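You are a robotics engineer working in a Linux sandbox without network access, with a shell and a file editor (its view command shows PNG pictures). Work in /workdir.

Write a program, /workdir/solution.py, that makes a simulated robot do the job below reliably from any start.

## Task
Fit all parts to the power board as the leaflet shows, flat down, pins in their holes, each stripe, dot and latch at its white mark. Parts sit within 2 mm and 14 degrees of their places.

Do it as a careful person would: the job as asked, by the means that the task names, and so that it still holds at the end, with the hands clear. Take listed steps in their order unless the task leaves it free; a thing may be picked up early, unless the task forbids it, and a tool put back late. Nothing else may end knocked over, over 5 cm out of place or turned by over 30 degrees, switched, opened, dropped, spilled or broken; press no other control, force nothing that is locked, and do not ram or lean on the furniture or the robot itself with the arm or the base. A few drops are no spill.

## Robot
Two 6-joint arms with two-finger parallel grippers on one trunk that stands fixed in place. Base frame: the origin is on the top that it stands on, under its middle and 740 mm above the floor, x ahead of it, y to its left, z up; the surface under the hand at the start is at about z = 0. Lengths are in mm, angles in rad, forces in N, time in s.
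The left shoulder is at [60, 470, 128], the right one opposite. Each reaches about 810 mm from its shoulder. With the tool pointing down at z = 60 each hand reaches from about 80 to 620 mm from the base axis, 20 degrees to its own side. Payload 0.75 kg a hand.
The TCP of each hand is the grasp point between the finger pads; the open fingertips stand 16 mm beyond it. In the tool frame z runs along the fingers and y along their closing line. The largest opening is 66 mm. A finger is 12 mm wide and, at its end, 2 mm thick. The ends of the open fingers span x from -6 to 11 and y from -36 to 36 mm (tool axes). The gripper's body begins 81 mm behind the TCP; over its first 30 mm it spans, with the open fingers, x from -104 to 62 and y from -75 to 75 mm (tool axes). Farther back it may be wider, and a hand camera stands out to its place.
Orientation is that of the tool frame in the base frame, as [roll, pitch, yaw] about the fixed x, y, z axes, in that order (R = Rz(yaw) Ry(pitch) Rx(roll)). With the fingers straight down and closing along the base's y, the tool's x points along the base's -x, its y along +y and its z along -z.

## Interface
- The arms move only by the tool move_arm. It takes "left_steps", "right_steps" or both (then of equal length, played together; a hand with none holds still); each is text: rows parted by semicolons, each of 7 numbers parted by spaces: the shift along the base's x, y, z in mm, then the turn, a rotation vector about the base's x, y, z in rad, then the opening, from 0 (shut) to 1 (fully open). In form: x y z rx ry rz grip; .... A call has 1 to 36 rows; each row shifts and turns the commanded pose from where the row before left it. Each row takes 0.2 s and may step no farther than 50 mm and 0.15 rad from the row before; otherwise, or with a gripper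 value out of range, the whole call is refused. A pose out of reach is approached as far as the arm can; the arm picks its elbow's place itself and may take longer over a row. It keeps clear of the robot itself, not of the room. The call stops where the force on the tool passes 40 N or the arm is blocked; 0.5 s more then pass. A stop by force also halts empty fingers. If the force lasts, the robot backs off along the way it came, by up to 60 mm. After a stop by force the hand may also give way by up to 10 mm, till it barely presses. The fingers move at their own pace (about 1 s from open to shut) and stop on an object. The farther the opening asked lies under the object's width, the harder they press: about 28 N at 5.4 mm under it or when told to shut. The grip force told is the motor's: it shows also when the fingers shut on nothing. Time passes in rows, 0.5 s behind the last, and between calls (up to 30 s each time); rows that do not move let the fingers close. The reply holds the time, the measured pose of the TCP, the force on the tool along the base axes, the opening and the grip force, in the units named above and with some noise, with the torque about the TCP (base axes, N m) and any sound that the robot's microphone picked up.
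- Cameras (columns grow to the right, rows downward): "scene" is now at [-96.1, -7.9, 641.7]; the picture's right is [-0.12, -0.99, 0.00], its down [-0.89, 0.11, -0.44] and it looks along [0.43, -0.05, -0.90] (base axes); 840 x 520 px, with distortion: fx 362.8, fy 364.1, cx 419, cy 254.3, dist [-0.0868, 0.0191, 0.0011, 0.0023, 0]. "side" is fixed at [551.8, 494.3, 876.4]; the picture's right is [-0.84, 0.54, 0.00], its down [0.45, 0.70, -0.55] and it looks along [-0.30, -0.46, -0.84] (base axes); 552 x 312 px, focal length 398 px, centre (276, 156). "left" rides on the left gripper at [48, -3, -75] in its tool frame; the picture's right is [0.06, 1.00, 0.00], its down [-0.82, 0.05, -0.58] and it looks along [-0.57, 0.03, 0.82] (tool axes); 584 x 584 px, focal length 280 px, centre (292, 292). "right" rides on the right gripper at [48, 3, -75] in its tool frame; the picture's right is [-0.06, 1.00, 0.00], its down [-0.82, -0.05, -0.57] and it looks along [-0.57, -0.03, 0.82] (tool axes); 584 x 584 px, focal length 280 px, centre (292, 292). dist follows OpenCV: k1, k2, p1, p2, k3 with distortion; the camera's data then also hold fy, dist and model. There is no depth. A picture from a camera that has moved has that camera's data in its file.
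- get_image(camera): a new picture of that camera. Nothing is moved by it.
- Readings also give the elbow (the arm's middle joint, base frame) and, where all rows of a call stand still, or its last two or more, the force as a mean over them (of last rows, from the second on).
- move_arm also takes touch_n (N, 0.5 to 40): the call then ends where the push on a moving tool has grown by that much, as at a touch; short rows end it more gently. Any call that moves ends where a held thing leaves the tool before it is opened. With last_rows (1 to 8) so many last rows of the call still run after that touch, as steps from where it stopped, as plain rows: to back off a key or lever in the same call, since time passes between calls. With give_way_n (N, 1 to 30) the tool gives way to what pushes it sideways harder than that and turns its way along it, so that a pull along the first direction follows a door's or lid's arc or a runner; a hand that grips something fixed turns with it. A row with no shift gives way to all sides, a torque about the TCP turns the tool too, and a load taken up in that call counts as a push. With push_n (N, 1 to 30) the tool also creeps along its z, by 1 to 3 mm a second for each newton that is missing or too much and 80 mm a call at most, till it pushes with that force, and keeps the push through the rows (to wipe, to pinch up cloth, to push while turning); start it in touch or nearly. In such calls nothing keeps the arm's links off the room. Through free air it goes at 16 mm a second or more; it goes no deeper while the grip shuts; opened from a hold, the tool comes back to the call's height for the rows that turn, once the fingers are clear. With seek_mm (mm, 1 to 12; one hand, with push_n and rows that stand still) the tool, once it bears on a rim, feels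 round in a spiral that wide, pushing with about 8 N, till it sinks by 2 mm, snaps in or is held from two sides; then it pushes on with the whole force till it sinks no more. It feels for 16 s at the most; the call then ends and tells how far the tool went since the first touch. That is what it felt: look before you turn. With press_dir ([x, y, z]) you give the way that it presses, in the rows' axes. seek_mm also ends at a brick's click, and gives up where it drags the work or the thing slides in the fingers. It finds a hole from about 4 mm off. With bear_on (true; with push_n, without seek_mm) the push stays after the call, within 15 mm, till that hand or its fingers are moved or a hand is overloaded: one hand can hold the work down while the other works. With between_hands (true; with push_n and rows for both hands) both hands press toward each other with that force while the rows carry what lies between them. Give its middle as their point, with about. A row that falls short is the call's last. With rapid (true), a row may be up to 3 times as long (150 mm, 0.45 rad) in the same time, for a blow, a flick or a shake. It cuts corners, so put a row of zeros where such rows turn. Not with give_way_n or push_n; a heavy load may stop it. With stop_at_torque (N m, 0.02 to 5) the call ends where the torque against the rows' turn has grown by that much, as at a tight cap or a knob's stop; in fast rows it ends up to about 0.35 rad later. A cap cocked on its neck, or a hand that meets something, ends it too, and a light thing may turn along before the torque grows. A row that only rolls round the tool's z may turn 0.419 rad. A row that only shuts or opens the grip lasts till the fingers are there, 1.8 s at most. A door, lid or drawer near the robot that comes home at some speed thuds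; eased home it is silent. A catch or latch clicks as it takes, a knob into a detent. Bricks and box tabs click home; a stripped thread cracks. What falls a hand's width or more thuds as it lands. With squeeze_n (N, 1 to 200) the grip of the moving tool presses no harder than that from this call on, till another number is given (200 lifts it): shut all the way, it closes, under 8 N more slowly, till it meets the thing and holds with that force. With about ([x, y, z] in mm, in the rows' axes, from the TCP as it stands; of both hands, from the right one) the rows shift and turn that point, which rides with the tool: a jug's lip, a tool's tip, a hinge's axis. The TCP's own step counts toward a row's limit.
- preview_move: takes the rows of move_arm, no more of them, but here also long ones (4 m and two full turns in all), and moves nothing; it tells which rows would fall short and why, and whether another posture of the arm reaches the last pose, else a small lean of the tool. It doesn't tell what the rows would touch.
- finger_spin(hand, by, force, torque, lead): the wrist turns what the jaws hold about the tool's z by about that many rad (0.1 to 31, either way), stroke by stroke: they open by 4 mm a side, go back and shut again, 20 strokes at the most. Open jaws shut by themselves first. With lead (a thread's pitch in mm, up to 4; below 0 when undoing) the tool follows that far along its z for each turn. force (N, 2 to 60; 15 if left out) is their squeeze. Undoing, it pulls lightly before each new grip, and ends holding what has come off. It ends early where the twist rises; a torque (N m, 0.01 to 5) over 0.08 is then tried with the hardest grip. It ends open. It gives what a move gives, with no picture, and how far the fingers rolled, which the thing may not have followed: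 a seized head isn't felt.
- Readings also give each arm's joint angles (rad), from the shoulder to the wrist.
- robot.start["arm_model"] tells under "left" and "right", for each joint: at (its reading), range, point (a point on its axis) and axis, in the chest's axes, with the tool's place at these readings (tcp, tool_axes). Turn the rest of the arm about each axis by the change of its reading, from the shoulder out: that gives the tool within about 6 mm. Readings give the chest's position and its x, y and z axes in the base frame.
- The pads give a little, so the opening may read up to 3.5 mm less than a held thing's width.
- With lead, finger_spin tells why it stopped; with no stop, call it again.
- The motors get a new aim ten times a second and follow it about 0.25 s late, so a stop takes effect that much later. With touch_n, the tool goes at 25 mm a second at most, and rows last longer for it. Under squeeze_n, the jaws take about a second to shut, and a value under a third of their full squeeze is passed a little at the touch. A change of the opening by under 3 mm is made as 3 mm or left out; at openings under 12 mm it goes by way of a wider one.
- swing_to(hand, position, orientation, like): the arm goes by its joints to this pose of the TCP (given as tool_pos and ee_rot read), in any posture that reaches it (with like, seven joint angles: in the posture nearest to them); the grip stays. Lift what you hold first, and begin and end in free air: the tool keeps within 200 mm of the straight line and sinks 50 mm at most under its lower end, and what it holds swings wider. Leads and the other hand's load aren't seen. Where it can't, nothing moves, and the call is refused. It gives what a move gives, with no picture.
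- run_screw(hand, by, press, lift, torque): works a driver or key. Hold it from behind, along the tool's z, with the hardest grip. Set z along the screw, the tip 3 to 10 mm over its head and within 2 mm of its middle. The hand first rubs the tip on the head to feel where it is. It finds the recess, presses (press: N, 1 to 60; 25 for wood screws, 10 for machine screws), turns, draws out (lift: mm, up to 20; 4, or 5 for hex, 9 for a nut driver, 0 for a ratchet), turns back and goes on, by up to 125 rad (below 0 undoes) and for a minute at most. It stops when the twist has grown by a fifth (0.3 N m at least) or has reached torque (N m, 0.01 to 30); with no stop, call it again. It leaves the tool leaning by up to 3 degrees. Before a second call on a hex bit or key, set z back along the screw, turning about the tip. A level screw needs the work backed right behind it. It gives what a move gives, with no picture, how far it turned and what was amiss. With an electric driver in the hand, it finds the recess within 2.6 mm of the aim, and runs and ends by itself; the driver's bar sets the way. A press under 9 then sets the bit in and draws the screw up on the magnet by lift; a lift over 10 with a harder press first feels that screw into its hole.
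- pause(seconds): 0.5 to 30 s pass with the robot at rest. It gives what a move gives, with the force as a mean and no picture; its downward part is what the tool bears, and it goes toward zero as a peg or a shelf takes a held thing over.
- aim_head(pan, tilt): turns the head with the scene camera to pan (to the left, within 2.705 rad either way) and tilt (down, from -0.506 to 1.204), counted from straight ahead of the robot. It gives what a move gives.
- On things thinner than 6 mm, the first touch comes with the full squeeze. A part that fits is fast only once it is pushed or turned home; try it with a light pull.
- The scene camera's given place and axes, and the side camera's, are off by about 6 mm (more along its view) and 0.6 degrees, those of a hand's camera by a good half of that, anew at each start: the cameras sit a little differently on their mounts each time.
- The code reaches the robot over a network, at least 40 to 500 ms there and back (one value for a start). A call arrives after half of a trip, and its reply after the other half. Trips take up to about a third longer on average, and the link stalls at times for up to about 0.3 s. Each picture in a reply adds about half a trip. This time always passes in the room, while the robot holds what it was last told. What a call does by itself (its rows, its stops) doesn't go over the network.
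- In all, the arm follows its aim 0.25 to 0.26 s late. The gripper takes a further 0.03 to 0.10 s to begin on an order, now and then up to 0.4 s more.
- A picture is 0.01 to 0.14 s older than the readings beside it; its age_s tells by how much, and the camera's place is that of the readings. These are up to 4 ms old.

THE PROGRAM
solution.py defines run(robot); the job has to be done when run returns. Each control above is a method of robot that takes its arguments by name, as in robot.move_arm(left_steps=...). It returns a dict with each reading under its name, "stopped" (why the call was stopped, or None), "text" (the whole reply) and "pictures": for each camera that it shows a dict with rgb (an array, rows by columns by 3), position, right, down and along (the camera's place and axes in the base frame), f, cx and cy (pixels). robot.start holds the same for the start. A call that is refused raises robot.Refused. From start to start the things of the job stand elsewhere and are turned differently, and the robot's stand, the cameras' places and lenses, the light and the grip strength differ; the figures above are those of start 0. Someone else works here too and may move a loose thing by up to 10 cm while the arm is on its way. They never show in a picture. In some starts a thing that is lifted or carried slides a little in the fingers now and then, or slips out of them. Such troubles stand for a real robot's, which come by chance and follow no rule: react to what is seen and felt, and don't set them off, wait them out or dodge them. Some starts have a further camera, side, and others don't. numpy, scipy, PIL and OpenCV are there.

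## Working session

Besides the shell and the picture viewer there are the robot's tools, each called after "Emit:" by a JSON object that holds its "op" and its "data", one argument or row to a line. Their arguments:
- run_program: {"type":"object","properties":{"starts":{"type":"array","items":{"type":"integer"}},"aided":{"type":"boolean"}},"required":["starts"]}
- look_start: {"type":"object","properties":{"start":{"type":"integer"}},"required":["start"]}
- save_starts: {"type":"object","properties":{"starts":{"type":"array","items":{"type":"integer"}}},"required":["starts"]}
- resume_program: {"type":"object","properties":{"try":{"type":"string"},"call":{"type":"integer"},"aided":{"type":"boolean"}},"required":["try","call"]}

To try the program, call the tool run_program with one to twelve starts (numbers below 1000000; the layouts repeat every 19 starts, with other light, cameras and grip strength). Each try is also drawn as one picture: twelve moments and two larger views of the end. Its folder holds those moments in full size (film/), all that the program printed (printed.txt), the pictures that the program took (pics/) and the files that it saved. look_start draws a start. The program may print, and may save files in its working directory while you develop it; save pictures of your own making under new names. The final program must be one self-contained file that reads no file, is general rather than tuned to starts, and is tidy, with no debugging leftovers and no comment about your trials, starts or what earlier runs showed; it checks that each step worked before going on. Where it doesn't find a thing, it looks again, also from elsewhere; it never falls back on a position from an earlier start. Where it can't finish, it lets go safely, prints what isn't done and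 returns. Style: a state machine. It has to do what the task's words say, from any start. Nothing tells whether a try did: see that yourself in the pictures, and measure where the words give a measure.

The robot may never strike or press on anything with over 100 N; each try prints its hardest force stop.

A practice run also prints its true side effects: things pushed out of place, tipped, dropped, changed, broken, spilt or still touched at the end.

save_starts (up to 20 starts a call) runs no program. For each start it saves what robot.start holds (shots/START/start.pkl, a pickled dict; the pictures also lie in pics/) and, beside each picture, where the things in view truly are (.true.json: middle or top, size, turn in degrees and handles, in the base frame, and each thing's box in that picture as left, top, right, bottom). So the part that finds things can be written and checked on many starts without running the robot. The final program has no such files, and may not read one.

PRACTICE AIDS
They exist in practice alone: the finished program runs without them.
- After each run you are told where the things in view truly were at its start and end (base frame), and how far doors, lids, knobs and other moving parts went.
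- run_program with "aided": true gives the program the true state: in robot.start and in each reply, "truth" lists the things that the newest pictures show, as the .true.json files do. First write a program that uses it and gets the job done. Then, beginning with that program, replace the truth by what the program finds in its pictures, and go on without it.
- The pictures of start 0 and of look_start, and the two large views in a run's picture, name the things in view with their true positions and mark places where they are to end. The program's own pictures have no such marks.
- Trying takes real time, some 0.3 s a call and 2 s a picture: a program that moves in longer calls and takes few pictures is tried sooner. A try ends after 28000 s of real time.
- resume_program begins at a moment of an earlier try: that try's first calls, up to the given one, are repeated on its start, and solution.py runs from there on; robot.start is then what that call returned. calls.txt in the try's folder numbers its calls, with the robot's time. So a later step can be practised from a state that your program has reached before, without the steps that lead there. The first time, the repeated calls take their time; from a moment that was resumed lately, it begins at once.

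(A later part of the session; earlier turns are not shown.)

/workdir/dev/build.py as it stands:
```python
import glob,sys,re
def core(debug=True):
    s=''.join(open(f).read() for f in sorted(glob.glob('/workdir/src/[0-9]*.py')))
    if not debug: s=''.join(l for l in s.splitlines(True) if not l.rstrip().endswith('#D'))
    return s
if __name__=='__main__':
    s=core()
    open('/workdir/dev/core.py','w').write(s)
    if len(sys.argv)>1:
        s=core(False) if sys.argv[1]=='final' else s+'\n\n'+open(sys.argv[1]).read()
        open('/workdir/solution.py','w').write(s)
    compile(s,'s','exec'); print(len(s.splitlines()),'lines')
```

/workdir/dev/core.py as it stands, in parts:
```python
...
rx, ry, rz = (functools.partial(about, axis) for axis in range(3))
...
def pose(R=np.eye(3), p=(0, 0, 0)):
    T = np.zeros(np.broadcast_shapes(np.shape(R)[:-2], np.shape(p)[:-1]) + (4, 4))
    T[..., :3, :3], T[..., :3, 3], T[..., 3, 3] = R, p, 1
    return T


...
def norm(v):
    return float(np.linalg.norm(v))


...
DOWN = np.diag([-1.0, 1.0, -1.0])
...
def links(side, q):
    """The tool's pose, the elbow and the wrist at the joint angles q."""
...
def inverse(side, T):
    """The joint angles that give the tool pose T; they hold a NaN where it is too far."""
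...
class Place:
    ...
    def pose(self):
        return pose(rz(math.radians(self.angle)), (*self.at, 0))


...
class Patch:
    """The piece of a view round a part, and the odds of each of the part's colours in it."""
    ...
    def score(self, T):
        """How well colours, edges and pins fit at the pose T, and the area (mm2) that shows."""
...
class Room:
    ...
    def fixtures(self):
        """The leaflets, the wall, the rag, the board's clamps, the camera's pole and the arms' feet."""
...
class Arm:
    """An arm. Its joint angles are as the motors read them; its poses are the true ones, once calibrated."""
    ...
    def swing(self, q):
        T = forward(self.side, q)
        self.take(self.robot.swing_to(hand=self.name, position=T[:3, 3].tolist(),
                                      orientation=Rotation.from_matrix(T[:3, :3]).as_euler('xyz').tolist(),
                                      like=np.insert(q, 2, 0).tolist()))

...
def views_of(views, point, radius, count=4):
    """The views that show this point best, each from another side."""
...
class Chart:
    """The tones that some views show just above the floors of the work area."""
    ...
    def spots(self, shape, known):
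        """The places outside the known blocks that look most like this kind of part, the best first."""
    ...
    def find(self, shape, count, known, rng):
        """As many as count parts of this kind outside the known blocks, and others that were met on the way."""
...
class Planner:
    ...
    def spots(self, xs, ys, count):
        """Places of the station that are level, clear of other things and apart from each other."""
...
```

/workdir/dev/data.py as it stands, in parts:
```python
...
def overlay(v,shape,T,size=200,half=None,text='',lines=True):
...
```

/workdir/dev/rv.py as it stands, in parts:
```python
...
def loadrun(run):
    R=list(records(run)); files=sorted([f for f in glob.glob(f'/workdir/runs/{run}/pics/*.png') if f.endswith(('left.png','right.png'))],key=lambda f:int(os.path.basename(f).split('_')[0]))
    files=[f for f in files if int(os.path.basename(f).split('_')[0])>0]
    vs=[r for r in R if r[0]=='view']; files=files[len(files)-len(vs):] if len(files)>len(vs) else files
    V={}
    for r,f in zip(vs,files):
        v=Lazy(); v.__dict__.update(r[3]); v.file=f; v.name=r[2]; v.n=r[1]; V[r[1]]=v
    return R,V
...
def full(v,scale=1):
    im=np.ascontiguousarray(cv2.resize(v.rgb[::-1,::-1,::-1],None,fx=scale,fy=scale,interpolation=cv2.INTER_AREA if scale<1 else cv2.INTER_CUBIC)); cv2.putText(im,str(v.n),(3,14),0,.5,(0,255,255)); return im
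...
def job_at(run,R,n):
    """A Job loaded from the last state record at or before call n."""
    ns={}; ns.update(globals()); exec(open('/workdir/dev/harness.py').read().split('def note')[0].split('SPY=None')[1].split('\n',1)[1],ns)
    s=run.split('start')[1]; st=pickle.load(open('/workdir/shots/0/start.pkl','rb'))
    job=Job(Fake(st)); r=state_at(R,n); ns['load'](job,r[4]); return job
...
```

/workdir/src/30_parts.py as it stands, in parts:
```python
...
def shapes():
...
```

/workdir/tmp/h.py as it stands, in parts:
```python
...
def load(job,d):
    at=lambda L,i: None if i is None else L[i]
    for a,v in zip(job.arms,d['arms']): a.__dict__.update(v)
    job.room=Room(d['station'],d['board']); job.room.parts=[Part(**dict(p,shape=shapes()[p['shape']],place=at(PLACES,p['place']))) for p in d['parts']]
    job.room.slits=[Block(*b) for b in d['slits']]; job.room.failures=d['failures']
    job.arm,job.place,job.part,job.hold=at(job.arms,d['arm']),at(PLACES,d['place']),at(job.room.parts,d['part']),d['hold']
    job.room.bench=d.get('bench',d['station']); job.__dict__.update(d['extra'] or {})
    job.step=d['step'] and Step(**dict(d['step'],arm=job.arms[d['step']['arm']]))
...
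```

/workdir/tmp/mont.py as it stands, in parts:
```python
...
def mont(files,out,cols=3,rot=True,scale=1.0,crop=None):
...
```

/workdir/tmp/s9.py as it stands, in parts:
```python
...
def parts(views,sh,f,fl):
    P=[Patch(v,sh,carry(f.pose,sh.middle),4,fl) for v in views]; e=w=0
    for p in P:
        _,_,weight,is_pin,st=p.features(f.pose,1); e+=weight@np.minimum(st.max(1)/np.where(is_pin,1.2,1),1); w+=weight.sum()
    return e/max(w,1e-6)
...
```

View /workdir/tmp/a.png

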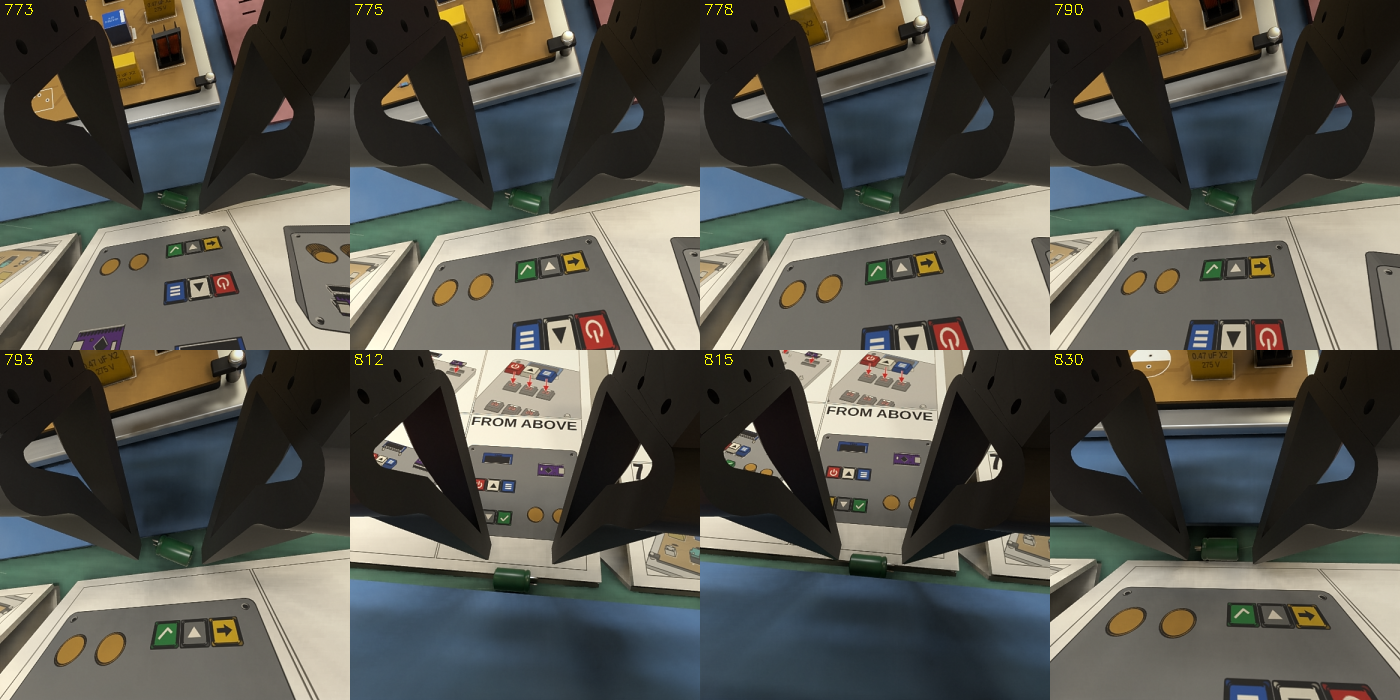

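```bash
cd /workdir
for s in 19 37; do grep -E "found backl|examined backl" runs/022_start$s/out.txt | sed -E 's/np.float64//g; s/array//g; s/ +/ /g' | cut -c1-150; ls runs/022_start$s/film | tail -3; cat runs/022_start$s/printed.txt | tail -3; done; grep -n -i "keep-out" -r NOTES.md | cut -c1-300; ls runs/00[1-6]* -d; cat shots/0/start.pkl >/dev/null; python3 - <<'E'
import pickle
s=pickle.load(open('/workdir/shots/0/start.pkl','rb'))
for j in s['arm_model']['left']['joints'] if isinstance(s['arm_model']['left'],dict) and 'joints' in s['arm_model']['left'] else [s['arm_model']['left']]: print(j)
E
```

```text
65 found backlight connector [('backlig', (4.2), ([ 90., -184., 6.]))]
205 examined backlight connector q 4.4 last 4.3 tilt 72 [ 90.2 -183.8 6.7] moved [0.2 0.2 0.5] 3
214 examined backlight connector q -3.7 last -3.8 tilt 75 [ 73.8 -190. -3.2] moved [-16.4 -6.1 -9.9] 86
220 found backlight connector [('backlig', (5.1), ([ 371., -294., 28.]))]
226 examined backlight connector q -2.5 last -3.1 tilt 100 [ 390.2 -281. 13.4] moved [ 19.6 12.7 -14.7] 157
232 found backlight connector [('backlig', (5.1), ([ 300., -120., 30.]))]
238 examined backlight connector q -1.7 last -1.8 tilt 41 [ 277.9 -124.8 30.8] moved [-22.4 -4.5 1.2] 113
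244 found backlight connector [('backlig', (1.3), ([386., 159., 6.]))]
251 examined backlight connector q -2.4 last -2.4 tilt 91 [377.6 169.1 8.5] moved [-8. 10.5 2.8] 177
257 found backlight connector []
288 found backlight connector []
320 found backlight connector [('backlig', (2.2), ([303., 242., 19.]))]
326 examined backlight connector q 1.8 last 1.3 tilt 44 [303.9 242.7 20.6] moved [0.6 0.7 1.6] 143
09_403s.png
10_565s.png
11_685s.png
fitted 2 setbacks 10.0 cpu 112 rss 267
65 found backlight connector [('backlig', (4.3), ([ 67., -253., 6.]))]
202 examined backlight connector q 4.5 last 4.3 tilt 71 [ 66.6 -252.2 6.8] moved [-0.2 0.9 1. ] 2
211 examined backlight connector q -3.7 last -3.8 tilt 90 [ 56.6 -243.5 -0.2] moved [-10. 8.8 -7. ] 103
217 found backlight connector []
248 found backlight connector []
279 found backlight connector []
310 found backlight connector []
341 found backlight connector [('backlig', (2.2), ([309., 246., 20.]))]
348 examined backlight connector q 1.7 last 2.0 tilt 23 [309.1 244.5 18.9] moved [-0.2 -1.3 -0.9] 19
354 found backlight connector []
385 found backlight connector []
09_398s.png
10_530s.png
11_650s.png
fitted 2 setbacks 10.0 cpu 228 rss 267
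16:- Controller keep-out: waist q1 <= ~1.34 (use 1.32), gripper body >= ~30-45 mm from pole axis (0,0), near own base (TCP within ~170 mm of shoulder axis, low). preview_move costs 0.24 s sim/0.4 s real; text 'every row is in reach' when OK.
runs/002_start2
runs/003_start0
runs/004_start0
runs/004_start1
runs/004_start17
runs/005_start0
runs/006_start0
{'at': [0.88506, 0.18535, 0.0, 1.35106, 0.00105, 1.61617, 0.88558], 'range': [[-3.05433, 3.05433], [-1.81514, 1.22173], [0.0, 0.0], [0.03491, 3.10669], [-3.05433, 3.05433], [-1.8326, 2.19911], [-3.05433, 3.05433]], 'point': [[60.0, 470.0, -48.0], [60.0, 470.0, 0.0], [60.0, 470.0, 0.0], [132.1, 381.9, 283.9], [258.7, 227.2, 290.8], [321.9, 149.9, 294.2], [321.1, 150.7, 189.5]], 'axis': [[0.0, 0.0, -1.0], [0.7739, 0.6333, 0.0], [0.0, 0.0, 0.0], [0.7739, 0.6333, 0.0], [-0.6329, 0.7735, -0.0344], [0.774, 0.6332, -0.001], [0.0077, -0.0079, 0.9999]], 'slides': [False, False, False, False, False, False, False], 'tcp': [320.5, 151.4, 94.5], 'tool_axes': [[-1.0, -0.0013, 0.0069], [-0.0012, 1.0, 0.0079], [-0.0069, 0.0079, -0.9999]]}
```

View /workdir/runs/022_start37/film.png

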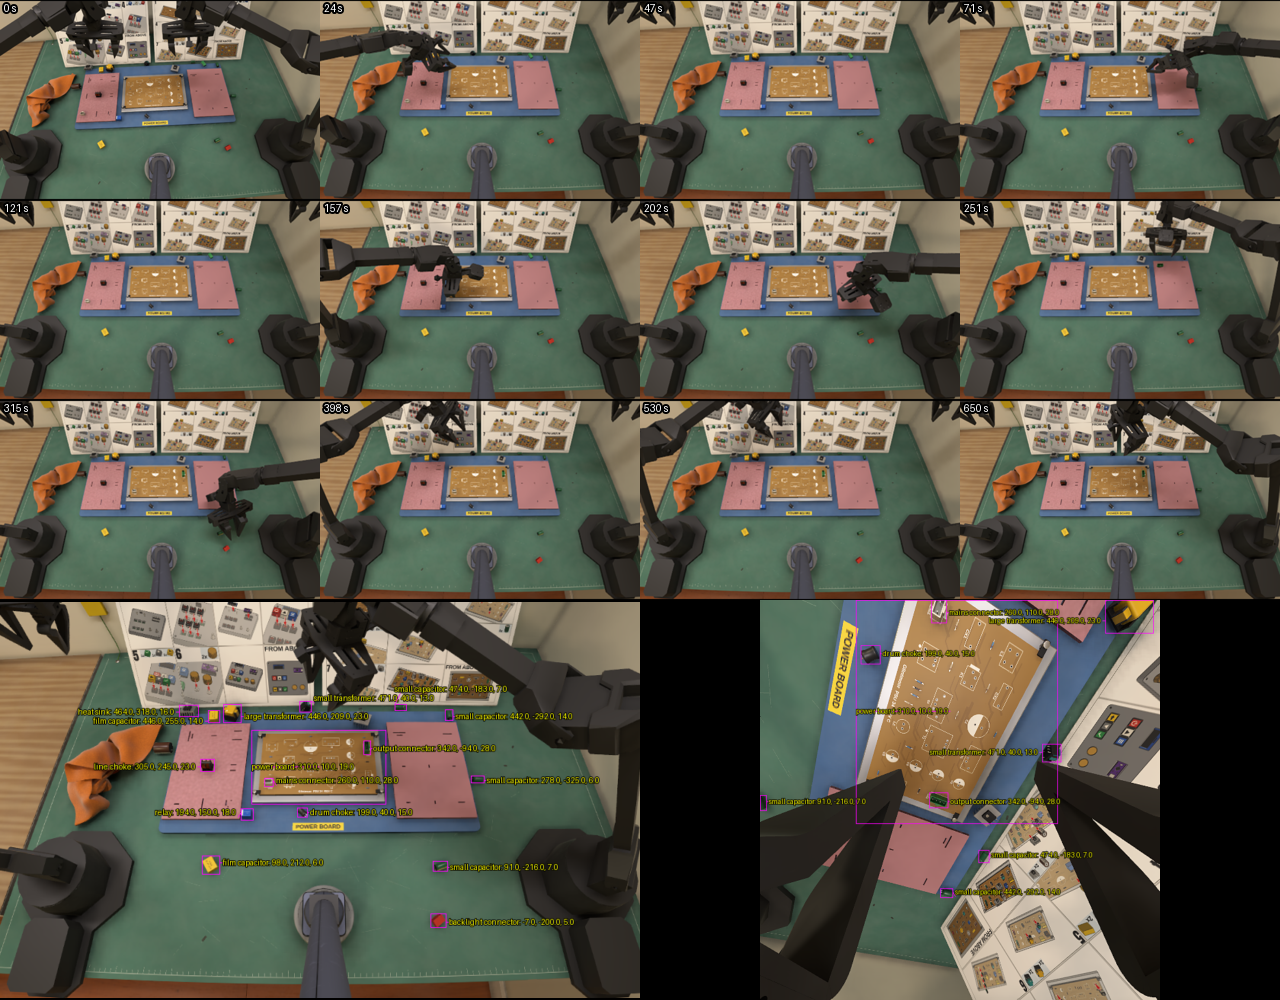

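```bash
cd /workdir; for r in 002_start2 003_start0 004_start0 005_start0 006_start0; do echo $r; ls runs/$r | tr '\n' ' '; grep -c preview runs/$r/calls.txt; done; grep -h -i -E "short|posture|lean|itself" runs/00[2-6]*/printed.txt runs/00[2-6]*/*.txt | cut -c1-420 | sort | uniq | awk 'NR%6==1' | head -20
```

```text
002_start2
pics 003_start0
calls.txt film film.png pics printed.txt solution.py 0
004_start0
calls.txt film film.png log.pkl pics printed.txt solution.py 1
005_start0
calls.txt film film.png log.pkl out.txt pics printed.txt solution.py 6
006_start0
calls.txt film film.png out.txt pics prev.pkl printed.txt solution.py 500
left hand would fall short: row 2 (row 2: the arm is stretched; short by 746.0 mm and 0.0 rad; no clear posture reaches the last pose from here)
prev left hand would fall short: row 7, 8 (row 7: the arm would meet the robot's body; short by 4.0 mm and 0.035 rad; no clear posture reaches the last pose from here; it does with the tool turned by [-0.227, 0.07, -0.105] rad about the base axes)grep: runs/002_start2/calls.txt: No such file or directory
```

```bash
cd /workdir; cat dev/x4.py | head -40; echo ----; cat dev/x5.py | head -40; echo; cut -c1-330 runs/005_start0/out.txt | head -20; python3 - <<'E'
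import pickle,numpy as np
P=pickle.load(open('/workdir/runs/006_start0/prev.pkl','rb'))
print(len(P)); print(P[0]); 
E
```

```text
import pickle, time, os
np.set_printoptions(precision=2,suppress=True,linewidth=190)
LOGF=None
def P(*a):
    global LOGF
    if LOGF is None: LOGF=open('out.txt','w')
    print(*a,file=LOGF,flush=True)

def scene_view(robot): return View(robot.get_image(camera='scene')['pictures']['scene'])

def look_at(arm, room, rng, target, ranges, cost):
    blocks=room.blocks()+[slab(pose(),(2000,2000),45)]
    q,eyes=arm.viewpoints(target,ranges,rng)
    costs=arm.strain(q)+cost(np.nan_to_num(q),eyes)
    for _ in range(8):
        k,_=cheapest(costs,lambda some: np.where(arm.clearance(blocks,q[some])>=AMPLE,0,np.inf))
        if k is None: break
        path=arm.route(blocks,q[k])
        if path is not None:
            arm.move(path); return arm.look()
        costs[k]=np.inf
    raise Setback('no view')

def run(robot):
    t0=time.process_time(); rng=np.random.default_rng(int(os.getcwd().split('start')[-1])); LOG=[]
    arms=[Arm(robot,h) for h in SIDES]
    for a in arms: a.swing(a.PARK)
    robot.aim_head(pan=0.0,tilt=1.1)
    pr=Print(); sv=scene_view(robot)
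    sc,board,_=pr.search(sv,pose(p=(310,0,24)),180,np.radians(np.arange(0,360,4)))
    sv.gain=balance([sv],board); station,share=find_station([sv],2.0,np.radians(np.arange(-20,21,1)))
    P('board',sc,board[:3,3],np.degrees(yaw_of(board)),'station',station[:3,3],np.degrees(yaw_of(station)),share)
    room=Room(station,board); S=[]; LOG.append(('scene','scene',sv))
    for a in arms:
        views=[]
        for k in range(7):
            target=carry(room.board,(rng.uniform(-50,50),rng.uniform(-30,30),0))
            seen=np.array([v.q for v in views]+[a.q])
            def cost(q,eyes):
                return 0.5*abs(q-a.q).max(1)-lengths((q[:,None]-seen)*[2,1,1,1,1,0.6]).min(1).clip(0,1.2)*bool(views)+3*(0.75-unit(eyes-target)[:,2]).clip(0)
----
import pickle
def run(robot):
    arm=Arm(robot,'left'); other=Arm(robot,'right'); other.swing(Arm.PARK); LOG=[]
    def rec(tag,step=np.zeros(6)):
        LOG.append((tag,np.array(step),{k:v for k,v in arm.reply.items() if k not in('pictures','truth')})); pickle.dump(LOG,open('log.pkl','wb'))
    def z(d,tag,n=1,**o):
        try: arm.play([np.r_[0,0,d/n,0,0,0]]*n,**o)
        except Setback as e: print(tag,e)
        rec(tag,np.r_[0,0,d,0,0,0])
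    arm.grip=0
    for name,p in (('near',(290,250,130)),('far',(330,-20,100))):
        T=pose(DOWN,p); arm.swing(inverse(1,T)); rec(name+' swing'); LOG.append(('cmd',T,None))
        z(-20,name,4)
        for k in range(9): z(3.5,name)
        for k in range(9): z(-3.5,name)
        z(0,name)
    # contact on the board
    z(-40,'contact',20,touch_n=6)
    for k in range(5): z(-2,'contact')
    for k in range(12): z(3,'contact')
    z(-25,'contact2',12)
    z(0,'push',4,push_n=4,press_dir=[0,0,-1])
    z(0,'push',4,push_n=4,press_dir=[0,0,-1])
    z(0,'push7',4,push_n=7,press_dir=[0,0,-1])
    z(0,'rest')
    for k in range(12): z(3,'up')

swing 1.6 [ 0.     0.003  0.02  -0.006  0.002 -0.001] [] []
prev left hand would fall short: row 5 (row 5: the arm would meet the robot's body; short by 15.0 mm and 0.105 rad; no clear posture reaches the last pose from here; it does with the tool turned by [-0.227, 0.07, -0.105] rad about the base axes)
move 5 2.0 [-0.056  0.082 -0.088  0.101  0.03  -0.034]
pause [-0.054  0.082 -0.087  0.101  0.029 -0.034]
swing 1.4 [ 0.004  0.006  0.013 -0.005 -0.002 -0.001] [] []
prev left hand would fall short: row 5 (row 5: the arm would meet the robot's body; short by 15.0 mm and 0.105 rad; no clear posture reaches the last pose from here; it does with the tool turned by [-0.227, 0.07, -0.105] rad about the base axes)
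move 5 2.0 [-0.058  0.083 -0.088  0.101  0.03  -0.037]
pause [-0.058  0.083 -0.087  0.101  0.03  -0.037]
swing 1.5 [ 0.002  0.003  0.022 -0.005 -0.009 -0.001] [] []
prev left hand would fall short: row 7, 8 (row 7: the arm would meet the robot's body; short by 4.0 mm and 0.035 rad; no clear posture reaches the last pose from here; it does with the tool turned by [-0.227, 0.07, -0.105] rad about the base axes)
move 8 2.4 [-0.056  0.083 -0.09   0.1    0.029 -0.037]
pause [-0.054  0.082 -0.087  0.098  0.029 -0.037]
swing 3.7 [ 0.002  0.042  0.013  0.005 -0.005  0.001] [] []
prev left hand would fall short: row 3, 4 (row 3: the arm would meet the robot's body; short by 23.0 mm and 0.052 rad; no clear posture reaches the last pose from here; it does with the tool turned by [-0.192, 0.14, -0.105] rad about the base axes)
move 4 1.6 [-0.056 -0.171  0.263  0.037 -0.033 -0.126]
pause [-0.056 -0.169  0.258  0.037 -0.031 -0.126]
swing 1.4 [ 0.002  0.042 -0.006 -0.001  0.005 -0.001] [] []
prev left hand would fall short: row 3, 4 (row 3: the arm would meet the robot's body; short by 23.0 mm and 0.052 rad; no clear posture reaches the last pose from here; it does with the tool turned by [-0.192, 0.14, -0.105] rad about the base axes)
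move 4 1.5 [-0.056 -0.176  0.269  0.039 -0.034 -0.133]
pause [-0.056 -0.174  0.267  0.039 -0.033 -0.133]
500
(array([ 0.93324753, -0.04162925,  1.88415172, -0.        ,  1.29907018,
        0.43324753]), array([ 1.63859759,  0.64807661,  1.44682912, -0.62555722,  1.23293809,
       -1.12941508]), 7, "left hand would fall short: row 5, 6, 7 (row 5: the arm would meet the robot's body; short by 38.0 mm and 0.314 rad; no clear posture reaches the last pose from here)")
```

```bash
cd /workdir/dev; export PYTHONPATH=.:$PYTHONPATH; python3 - <<'E'
from core import *
import pickle,re
np.set_printoptions(precision=2,suppress=True,linewidth=190)
P=pickle.load(open('/workdir/runs/006_start0/prev.pkl','rb'))
rows=[]
for q0,q1,n,t in P:
    if q1[0]>1.25:
        T,e,w=links(1,q1); rows.append((q1[0],'OK' if 'every row' in t else t[t.find('('):][:95],q1,T[:3,3].round(),w.round(),e.round()))
for r in sorted(rows,key=lambda r:r[0])[::3][:32]: print('%.2f'%r[0],*r[1:])
print(len(rows))
E
cat > x6.py <<'E'
def run(robot):
    arm=Arm(robot,'right'); other=Arm(robot,'left'); other.swing(Arm.PARK); arm.swing(Arm.PARK)
    for p in ((60,-200,60),(0,-200,60),(-40,-200,60),(20,-120,60),(75,-27,60),(90,-33,60),(0,-280,60)):
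        for tilt in (0,0.4,0.75):
            T=pose(ry(tilt)@rz(np.pi/2)@DOWN,p); q=inverse(-1,T)
            try:
                arm.swing(q); r='swung %s'%(arm.q-q).round(2)
                t=robot.preview_move(right_steps='0 0 -20 0 0 0 1')['text']; r+=' '+t[-150:]
            except robot.Refused as e: r='REF '+str(e)[:130]
            print(p,tilt,'q1 %.2f'%q[0],r)
E
python3 build.py x6.py
```

```text
1.25 OK [1.25 1.04 0.68 0.75 2.01 0.99] [ 93. -26.  67.] [243. -86. 185.] [150. 196. 229.]
1.26 OK [ 1.26 -0.38  2.29  0.02  1.26 -2.39] [124. 256. 131.] [130. 253. 330.] [ 43. 523. 429.]
1.27 OK [ 1.27  0.29  1.85  0.24  1.38 -2.66] [112. 148.  54.] [179.  93. 235.] [103. 333. 398.]
1.27 OK [ 1.27  0.84  0.84 -0.05  1.53 -0.63] [233. -49.  53.] [228. -65. 252.] [139. 219. 285.]
1.27 OK [ 1.27  0.58  1.28 -0.42  1.51 -1.03] [275.  53.  83.] [210. -10. 260.] [124. 265. 346.]
1.28 OK [ 1.28  0.34  2.21 -2.72  0.33 -0.3 ] [222.  21.  17.] [152. 161. 142.] [105. 321. 391.]
1.29 OK [ 1.29 -0.05  2.44  0.42  0.89 -2.12] [ 64. 228.  23.] [130. 230. 212.] [ 73. 427. 431.]
1.29 OK [1.29 0.54 1.24 0.29 1.95 0.48] [118.  81. 134.] [199.  -9. 293.] [117. 273. 355.]
1.30 OK [ 1.3  -0.56  2.35  0.    1.36 -2.79] [108. 295. 148.] [109. 294. 348.] [ 30. 576. 413.]
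1.30 OK [ 1.3   0.38  1.79  0.05  1.12 -2.86] [153.  97.  20.] [170.  71. 217.] [104. 311. 385.]
1.30 OK [ 1.3   0.66  1.15  0.18  1.18 -0.86] [176. -73.  64.] [199. -34. 258.] [121. 247. 329.]
1.30 OK [ 1.3  -0.19  2.19  0.71  1.05 -1.6 ] [ 33. 141. 149.] [132. 205. 309.] [ 60. 469. 434.]
1.31 OK [1.31 0.14 1.86 0.33 1.65 0.55] [ 71. 181. 128.] [157. 109. 293.] [ 86. 373. 417.]
1.32 OK [ 1.32  0.01  1.91  0.16  1.12 -0.97] [124. 108. 129.] [145. 136. 325.] [ 76. 409. 427.]
1.32 OK [ 1.32  0.01  2.3  -0.69  1.52  2.51] [228. 320. 106.] [129. 195. 226.] [ 75. 411. 428.]
1.33 OK [ 1.33  0.61  1.01 -0.11  1.64 -0.72] [198.  -7. 126.] [183. -36. 323.] [112. 255. 339.]
1.34 OK [ 1.34  0.44  1.65  1.04  0.74 -1.58] [ 71. -79.  94.] [162.  41. 226.] [102. 294. 375.]
1.35 (row 7: the arm would meet the robot's body; short by 3.0 mm and 0.052 rad; no clear posture re [ 1.35  0.37  1.82 -0.96  1.16 -1.1 ] [296.  99.  83.] [149.  71. 215.] [ 95. 311. 387.]
1.36 (row 3: the arm would meet the robot's body; short by 8.0 mm and 0.017 rad; no clear posture re [ 1.36  0.71  1.24 -0.01  1.01  0.06] [181. -74.  11.] [171. -37. 207.] [111. 235. 317.]
1.36 (row 10: the arm would meet the robot's body; short by 36.0 mm and 0.244 rad; no clear posture  [ 1.36 -0.01  2.96 -2.55  0.75 -0.13] [188. 239.  12.] [ 84. 358. 134.] [ 72. 414. 428.]
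1.36 (row 5: the arm would meet the robot's body; short by 20.0 mm and 0.14 rad; no clear posture re [1.36 0.41 1.69 0.02 1.   2.75] [147.  36.  29.] [149.  46. 228.] [ 96. 299. 379.]
1.37 (row 3: the arm would meet the robot's body; short by 16.0 mm and 0.087 rad; no clear posture r [ 1.37  0.34  1.82 -0.26  1.07  1.97] [183.  93.  33.] [142.  72. 227.] [ 91. 318. 392.]
1.37 (row 3: the arm would meet the robot's body; short by 26.0 mm and 0.017 rad; no clear posture r [ 1.37  0.99  0.36 -0.    1.79  0.74] [172. -95. 111.] [172. -95. 310.] [115. 192. 243.]
1.38 (row 4: the arm would meet the robot's body; short by 31.0 mm and 0.192 rad; no clear posture r [1.38 0.52 1.1  0.04 1.48 2.45] [148. -32. 146.] [154. -21. 345.] [ 98. 273. 359.]
1.39 (row 2: the arm would meet the robot's body; short by 34.0 mm and 0.017 rad; no clear posture r [ 1.39  0.68  0.95 -0.01  1.5   0.77] [161. -57. 105.] [158. -55. 305.] [103. 239. 324.]
1.39 (row 3: the arm would meet the robot's body; short by 38.0 mm and 0.017 rad; no clear posture r [1.39 0.88 0.52 0.08 1.8  1.02] [141. -78. 127.] [159. -86. 325.] [107. 205. 273.]
1.40 (row 7: the arm would meet the robot's body; short by 16.0 mm and 0.279 rad; no clear posture r [ 1.4   0.08  2.17 -0.38  0.93 -1.35] [172. 167.  44.] [113. 158. 235.] [ 74. 389. 423.]
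1.41 (row 3: the arm would meet the robot's body; short by 48.0 mm and 0.122 rad; no clear posture r [ 1.41  0.66  1.46 -0.83  0.94  1.69] [265. -35.  21.] [140. -11. 175.] [ 98. 243. 329.]
1.41 (row 9: the arm would meet the robot's body; short by 10.0 mm and 0.157 rad; no clear posture r [ 1.41  0.36  1.72  0.04  1.19 -2.85] [117.  74.  44.] [128.  52. 242.] [ 86. 310. 388.]
1.42 (row 6: the arm would meet the robot's body; short by 36.0 mm and 0.401 rad; no clear posture r [1.42 0.02 2.17 0.08 0.59 2.96] [110.  94.  64.] [108. 164. 251.] [ 70. 405. 427.]
1.42 (row 2: the arm would meet the robot's body; short by 28.0 mm and 0.017 rad; no clear posture r [ 1.42 -0.04  2.43 -0.22  0.67  1.14] [126. 207.  13.] [ 97. 221. 210.] [ 67. 422. 430.]
1.43 (row 3: the arm would meet the robot's body; short by 64.0 mm and 0.035 rad; no clear posture r [1.43 0.75 1.03 0.05 1.39 1.05] [128. -62.  46.] [138. -66. 245.] [ 96. 224. 307.]
260
2413 lines
```

Emit:
{"op": "run_program", "data": {
  "starts": [0]
}}

```text
start 0: the program ran to its end; ended at 21 s after 31 calls; force stops 0; side effects: none; picture: runs/024_start0/film.png
truly, at the start (base frame, mm): power board middle [310.0, 10.0, 19.0], turned -90.0 degrees; mains connector middle [134.0, 234.0, 5.0], turned -56.0 degrees; output connector middle [430.0, -327.0, 6.0], turned 178.0 degrees; backlight connector middle [94.0, -184.0, 5.0], turned -18.0 degrees; relay middle [70.0, 115.0, 10.0], turned -26.0 degrees; drum choke middle [164.0, -52.0, 14.0], turned -81.0 degrees; film capacitor middle [164.0, 124.0, 14.0], turned -134.0 degrees; film capacitor middle [314.0, 336.0, 9.0], turned -1.0 degrees; line choke middle [305.0, 245.0, 23.0], turned -90.0 degrees; small transformer middle [305.0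, 191.0, 21.0], turned 90.0 degrees; large transformer middle [441.0, 122.0, 23.0], turned 29.0 degrees; small capacitor middle [173.0, -351.0, 7.0], turned 9.0 degrees; small capacitor middle [471.0, -191.0, 13.0], turned 84.0 degrees; small capacitor middle [447.0, -260.0, 15.0], turned 3.0 degrees; small capacitor middle [317.0, -327.0, 6.0], turned -163.0 degrees; heat sink middle [390.0, 301.0, 28.0], turned 0.0 degrees
truly, at the end (base frame, mm): power board middle [310.0, 10.0, 19.0], turned -90.0 degrees; mains connector middle [134.0, 234.0, 5.0], turned -56.0 degrees; output connector middle [430.0, -327.0, 6.0], turned 178.0 degrees; backlight connector middle [94.0, -184.0, 5.0], turned -18.0 degrees; relay middle [70.0, 115.0, 10.0], turned -26.0 degrees; drum choke middle [164.0, -52.0, 14.0], turned -81.0 degrees; film capacitor middle [164.0, 124.0, 14.0], turned -134.0 degrees; film capacitor middle [314.0, 336.0, 9.0], turned -1.0 degrees; line choke middle [305.0, 245.0, 23.0], turned -90.0 degrees; small transformer middle [305.0, 191.0, 21.0], turned 90.0 degrees; large transformer middle [441.0, 122.0, 23.0], turned 29.0 degrees; small capacitor middle [173.0, -351.0, 7.0], turned 9.0 degrees; small capacitor middle [471.0, -191.0, 13.0], turned 84.0 degrees; small capacitor middle [447.0, -260.0, 15.0], turned 3.0 degrees; small capacitor middle [317.0, -327.0, 6.0], turned -163.0 degrees; heat sink middle [390.0, 301.0, 28.0], turned 0.0 degrees
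(60, -200, 60) 0 q1 1.57 REF it found no way there; nothing moved
(60, -200, 60) 0.4 q1 1.29 swung [-0.    0.   -0.01 -0.01  0.01  0.01] every row is in reach
(60, -200, 60) 0.75 q1 1.10 swung [ 0.01 -0.    0.01 -0.01 -0.01  0.01] every row is in reach
(0, -200, 60) 0 q1 1.79 REF it found no way there; nothing moved
(0, -200, 60) 0.4 q1 1.51 REF it found no way there; nothing moved
(0, -200, 60) 0.75 q1 1.30 swung [-0.    0.03 -0.   -0.01  0.    0.  ] every row is in reach
(-40, -200, 60) 0 q1 1.93 REF it found no way there; nothing moved
(-40, -200, 60) 0.4 q1 1.65 REF it found no way there; nothing moved
(-40, -200, 60) 0.75 q1 1.44 REF it found no way there; nothing moved
(20, -120, 60) 0 q1 1.68 REF it found no way there; nothing moved
(20, -120, 60) 0.4 q1 1.46 REF it found no way there; nothing moved
(20, -120, 60) 0.75 q1 1.30 swung [-0.   -0.    0.01 -0.   -0.   -0.  ] every row is in reach
(75, -27, 60) 0 q1 1.54 REF it found no way there; nothing moved
(75, -27, 60) 0.4 q1 1.36 REF it found no way there; nothing moved
(75, -27, 60) 0.75 q1 1.24 swung [ 0.   -0.    0.02 -0.   -0.01 -0.  ] every row is in reach
(90, -33, 60) 0 q1 1.50 REF it found no way there; nothing moved
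(90, -33, 60) 0.4 q1 1.33 swung [-0.    0.04 -0.    0.    0.   -0.  ] every row is in reach
(90, -33, 60) 0.75 q1 1.21 swung [ 0.    0.    0.01 -0.01 -0.01  0.01] every row is in reach
(0, -280, 60) 0 q1 1.88 REF it found no way there; nothing moved
(0, -280, 60) 0.4 q1 1.48 REF it found no way there; nothing moved
(0, -280, 60) 0.75 q1 1.19 swung [-0.    0.02 -0.   -0.    0.   -0.  ] every row is in reach
```

```bash
cd /workdir/dev; export PYTHONPATH=.:$PYTHONPATH; python3 build.py >/dev/null; cat > ../tmp/q2.py <<'E'
from rv import *
run='022_start19'; R,V=loadrun(run); ims=[]
for n in (220,232):
    job=job_at(run,R,n-1); views=[V[k] for k in sorted(V) if k<=n][-3:]
    job.room.parts.remove(job.part)
    sh=shapes()['backlight connector']; ch=Chart(job.room,views)
    known=[p.block for p in job.room.parts]+job.room.fixtures()
    print(ch.spots(sh,known)[:8].round().tolist())
    for seed in range(2):
      for p in ch.find(sh,1,known,np.random.default_rng(seed)):
        vs=views_of(views,p.middle,sh.radius); print(p.middle,p.quality,len(vs),[(Patch(v,sh,p.middle,4).score(p.pose),norm(v.pose[:3,3]-p.middle)) for v in vs])
        ims+=[overlay(v,sh,p.pose,230,sh.radius+25,text=str(v.n),lines=1) for v in vs]
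    ims+=[cv2.resize(full(v),(230,230)) for v in views]
mont(ims,'/workdir/tmp/a.png',6,False)
E
python3 ../tmp/q2.py; grep -n "poor" ../src/30_parts.py
```

```text
[[14.0, -214.0, 6.0], [382.0, -172.0, 20.0], [380.0, -280.0, 20.0], [212.0, -276.0, 20.0], [186.0, -188.0, 20.0], [214.0, -172.0, 20.0], [336.0, 12.0, 30.0], [286.0, -68.0, 30.0]]
[  15.37 -213.53    6.14] 4.375131810044673 2 [((np.float64(1306.754131982521), np.float64(299.59468397597504)), 286.37399436036776), ((np.float64(1412.7355070138715), np.float64(318.5859957427948)), 297.37001364312914)]
[  15.36 -213.53    6.11] 4.380098858473239 2 [((np.float64(1306.346433819121), np.float64(299.53287421211314)), 286.39895760211533), ((np.float64(1407.711760840129), np.float64(316.6877281629707)), 297.3946871076396)]
[[14.0, -214.0, 6.0], [338.0, -124.0, 30.0], [218.0, -280.0, 20.0], [302.0, -280.0, 20.0], [284.0, -124.0, 30.0], [260.0, -72.0, 30.0], [340.0, 16.0, 30.0], [248.0, -122.0, 30.0]]
[   9.79 -211.46    1.79] 3.9896166893981984 2 [((np.float64(1022.8420733943694), np.float64(271.5748664575884)), 439.3094850728162), ((np.float64(1043.0727713843676), np.float64(261.72468249852363)), 462.34111773889805)]
[  12.23 -214.18    3.64] 3.6775578279176067 2 [((np.float64(1048.629654521792), np.float64(271.5185757679836)), 436.1826051205036), ((np.float64(1000.8078995647318), np.float64(301.6158931666838)), 458.69032701894474)]
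82:                 sides=(EX, -EX, EY, -EY), poor=1.7):
84:        self.sides, self.poor = sides, poor  # that it lies well on; the quality under which a fit is doubted
237:              is_round=True, two_way=True, poor=1.2),
246:        Shape('heat sink', sink, ((-17, -3.5, 0), (17, 8.5, 32.3)), sides=[EY], poor=1.1),
```

View /workdir/tmp/a.png

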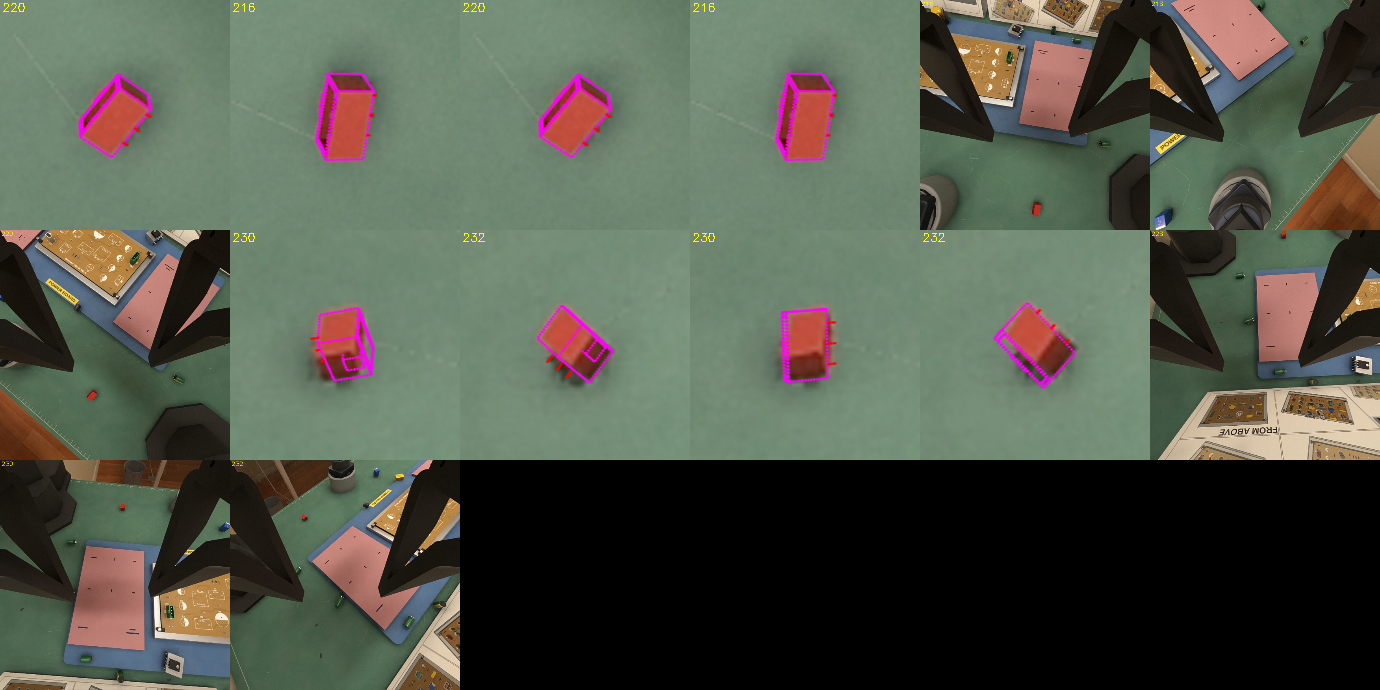

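```bash
cd /workdir/dev; export PYTHONPATH=.:$PYTHONPATH; sed -i 's/+job.room.fixtures()$/+job.room.fixtures()+[slab(pose(),(25,900),100)]/; s/range(2):/range(4):/; /ims+=\[cv2.resize/d' ../tmp/q2.py; python3 ../tmp/q2.py | sed 's/np.float64//g' | cut -c1-200
```

```text
[[382.0, -172.0, 20.0], [380.0, -280.0, 20.0], [212.0, -276.0, 20.0], [186.0, -188.0, 20.0], [214.0, -172.0, 20.0], [336.0, 12.0, 30.0], [286.0, -68.0, 30.0], [318.0, -60.0, 30.0]]
[ 370.5  -291.18   30.58] 4.481529227316354 0 []
[ 369.54 -291.63   31.09] 5.307203790809775 0 []
[ 371.21 -292.54   28.97] 5.240973594707676 0 []
[ 370.4  -292.24   30.1 ] 5.214567214587197 0 []
[[338.0, -124.0, 30.0], [218.0, -280.0, 20.0], [302.0, -280.0, 20.0], [284.0, -124.0, 30.0], [260.0, -72.0, 30.0], [340.0, 16.0, 30.0], [248.0, -122.0, 30.0], [302.0, -228.0, 20.0]]
[ 296.07 -119.35   22.14] 2.971438973685587 0 []
[ 300.2  -120.27   29.18] 5.826281718613939 0 []
[ 296.06 -122.25   26.18] 2.6149139670443806 0 []
[ 296.8  -110.61   33.74] 4.3404602455935715 0 []Traceback (most recent call last):
  File "/workdir/dev/../tmp/q2.py", line 13, in <module>
    mont(ims,'/workdir/tmp/a.png',6,False)
    ~~~~^^^^^^^^^^^^^^^^^^^^^^^^^^^^^^^^^^
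  File "/workdir/tmp/mont.py", line 11, in mont
    h=max(i.shape[0] for i in ims); w=max(i.shape[1] for i in ims)
ValueError: max() iterable argument is empty
```

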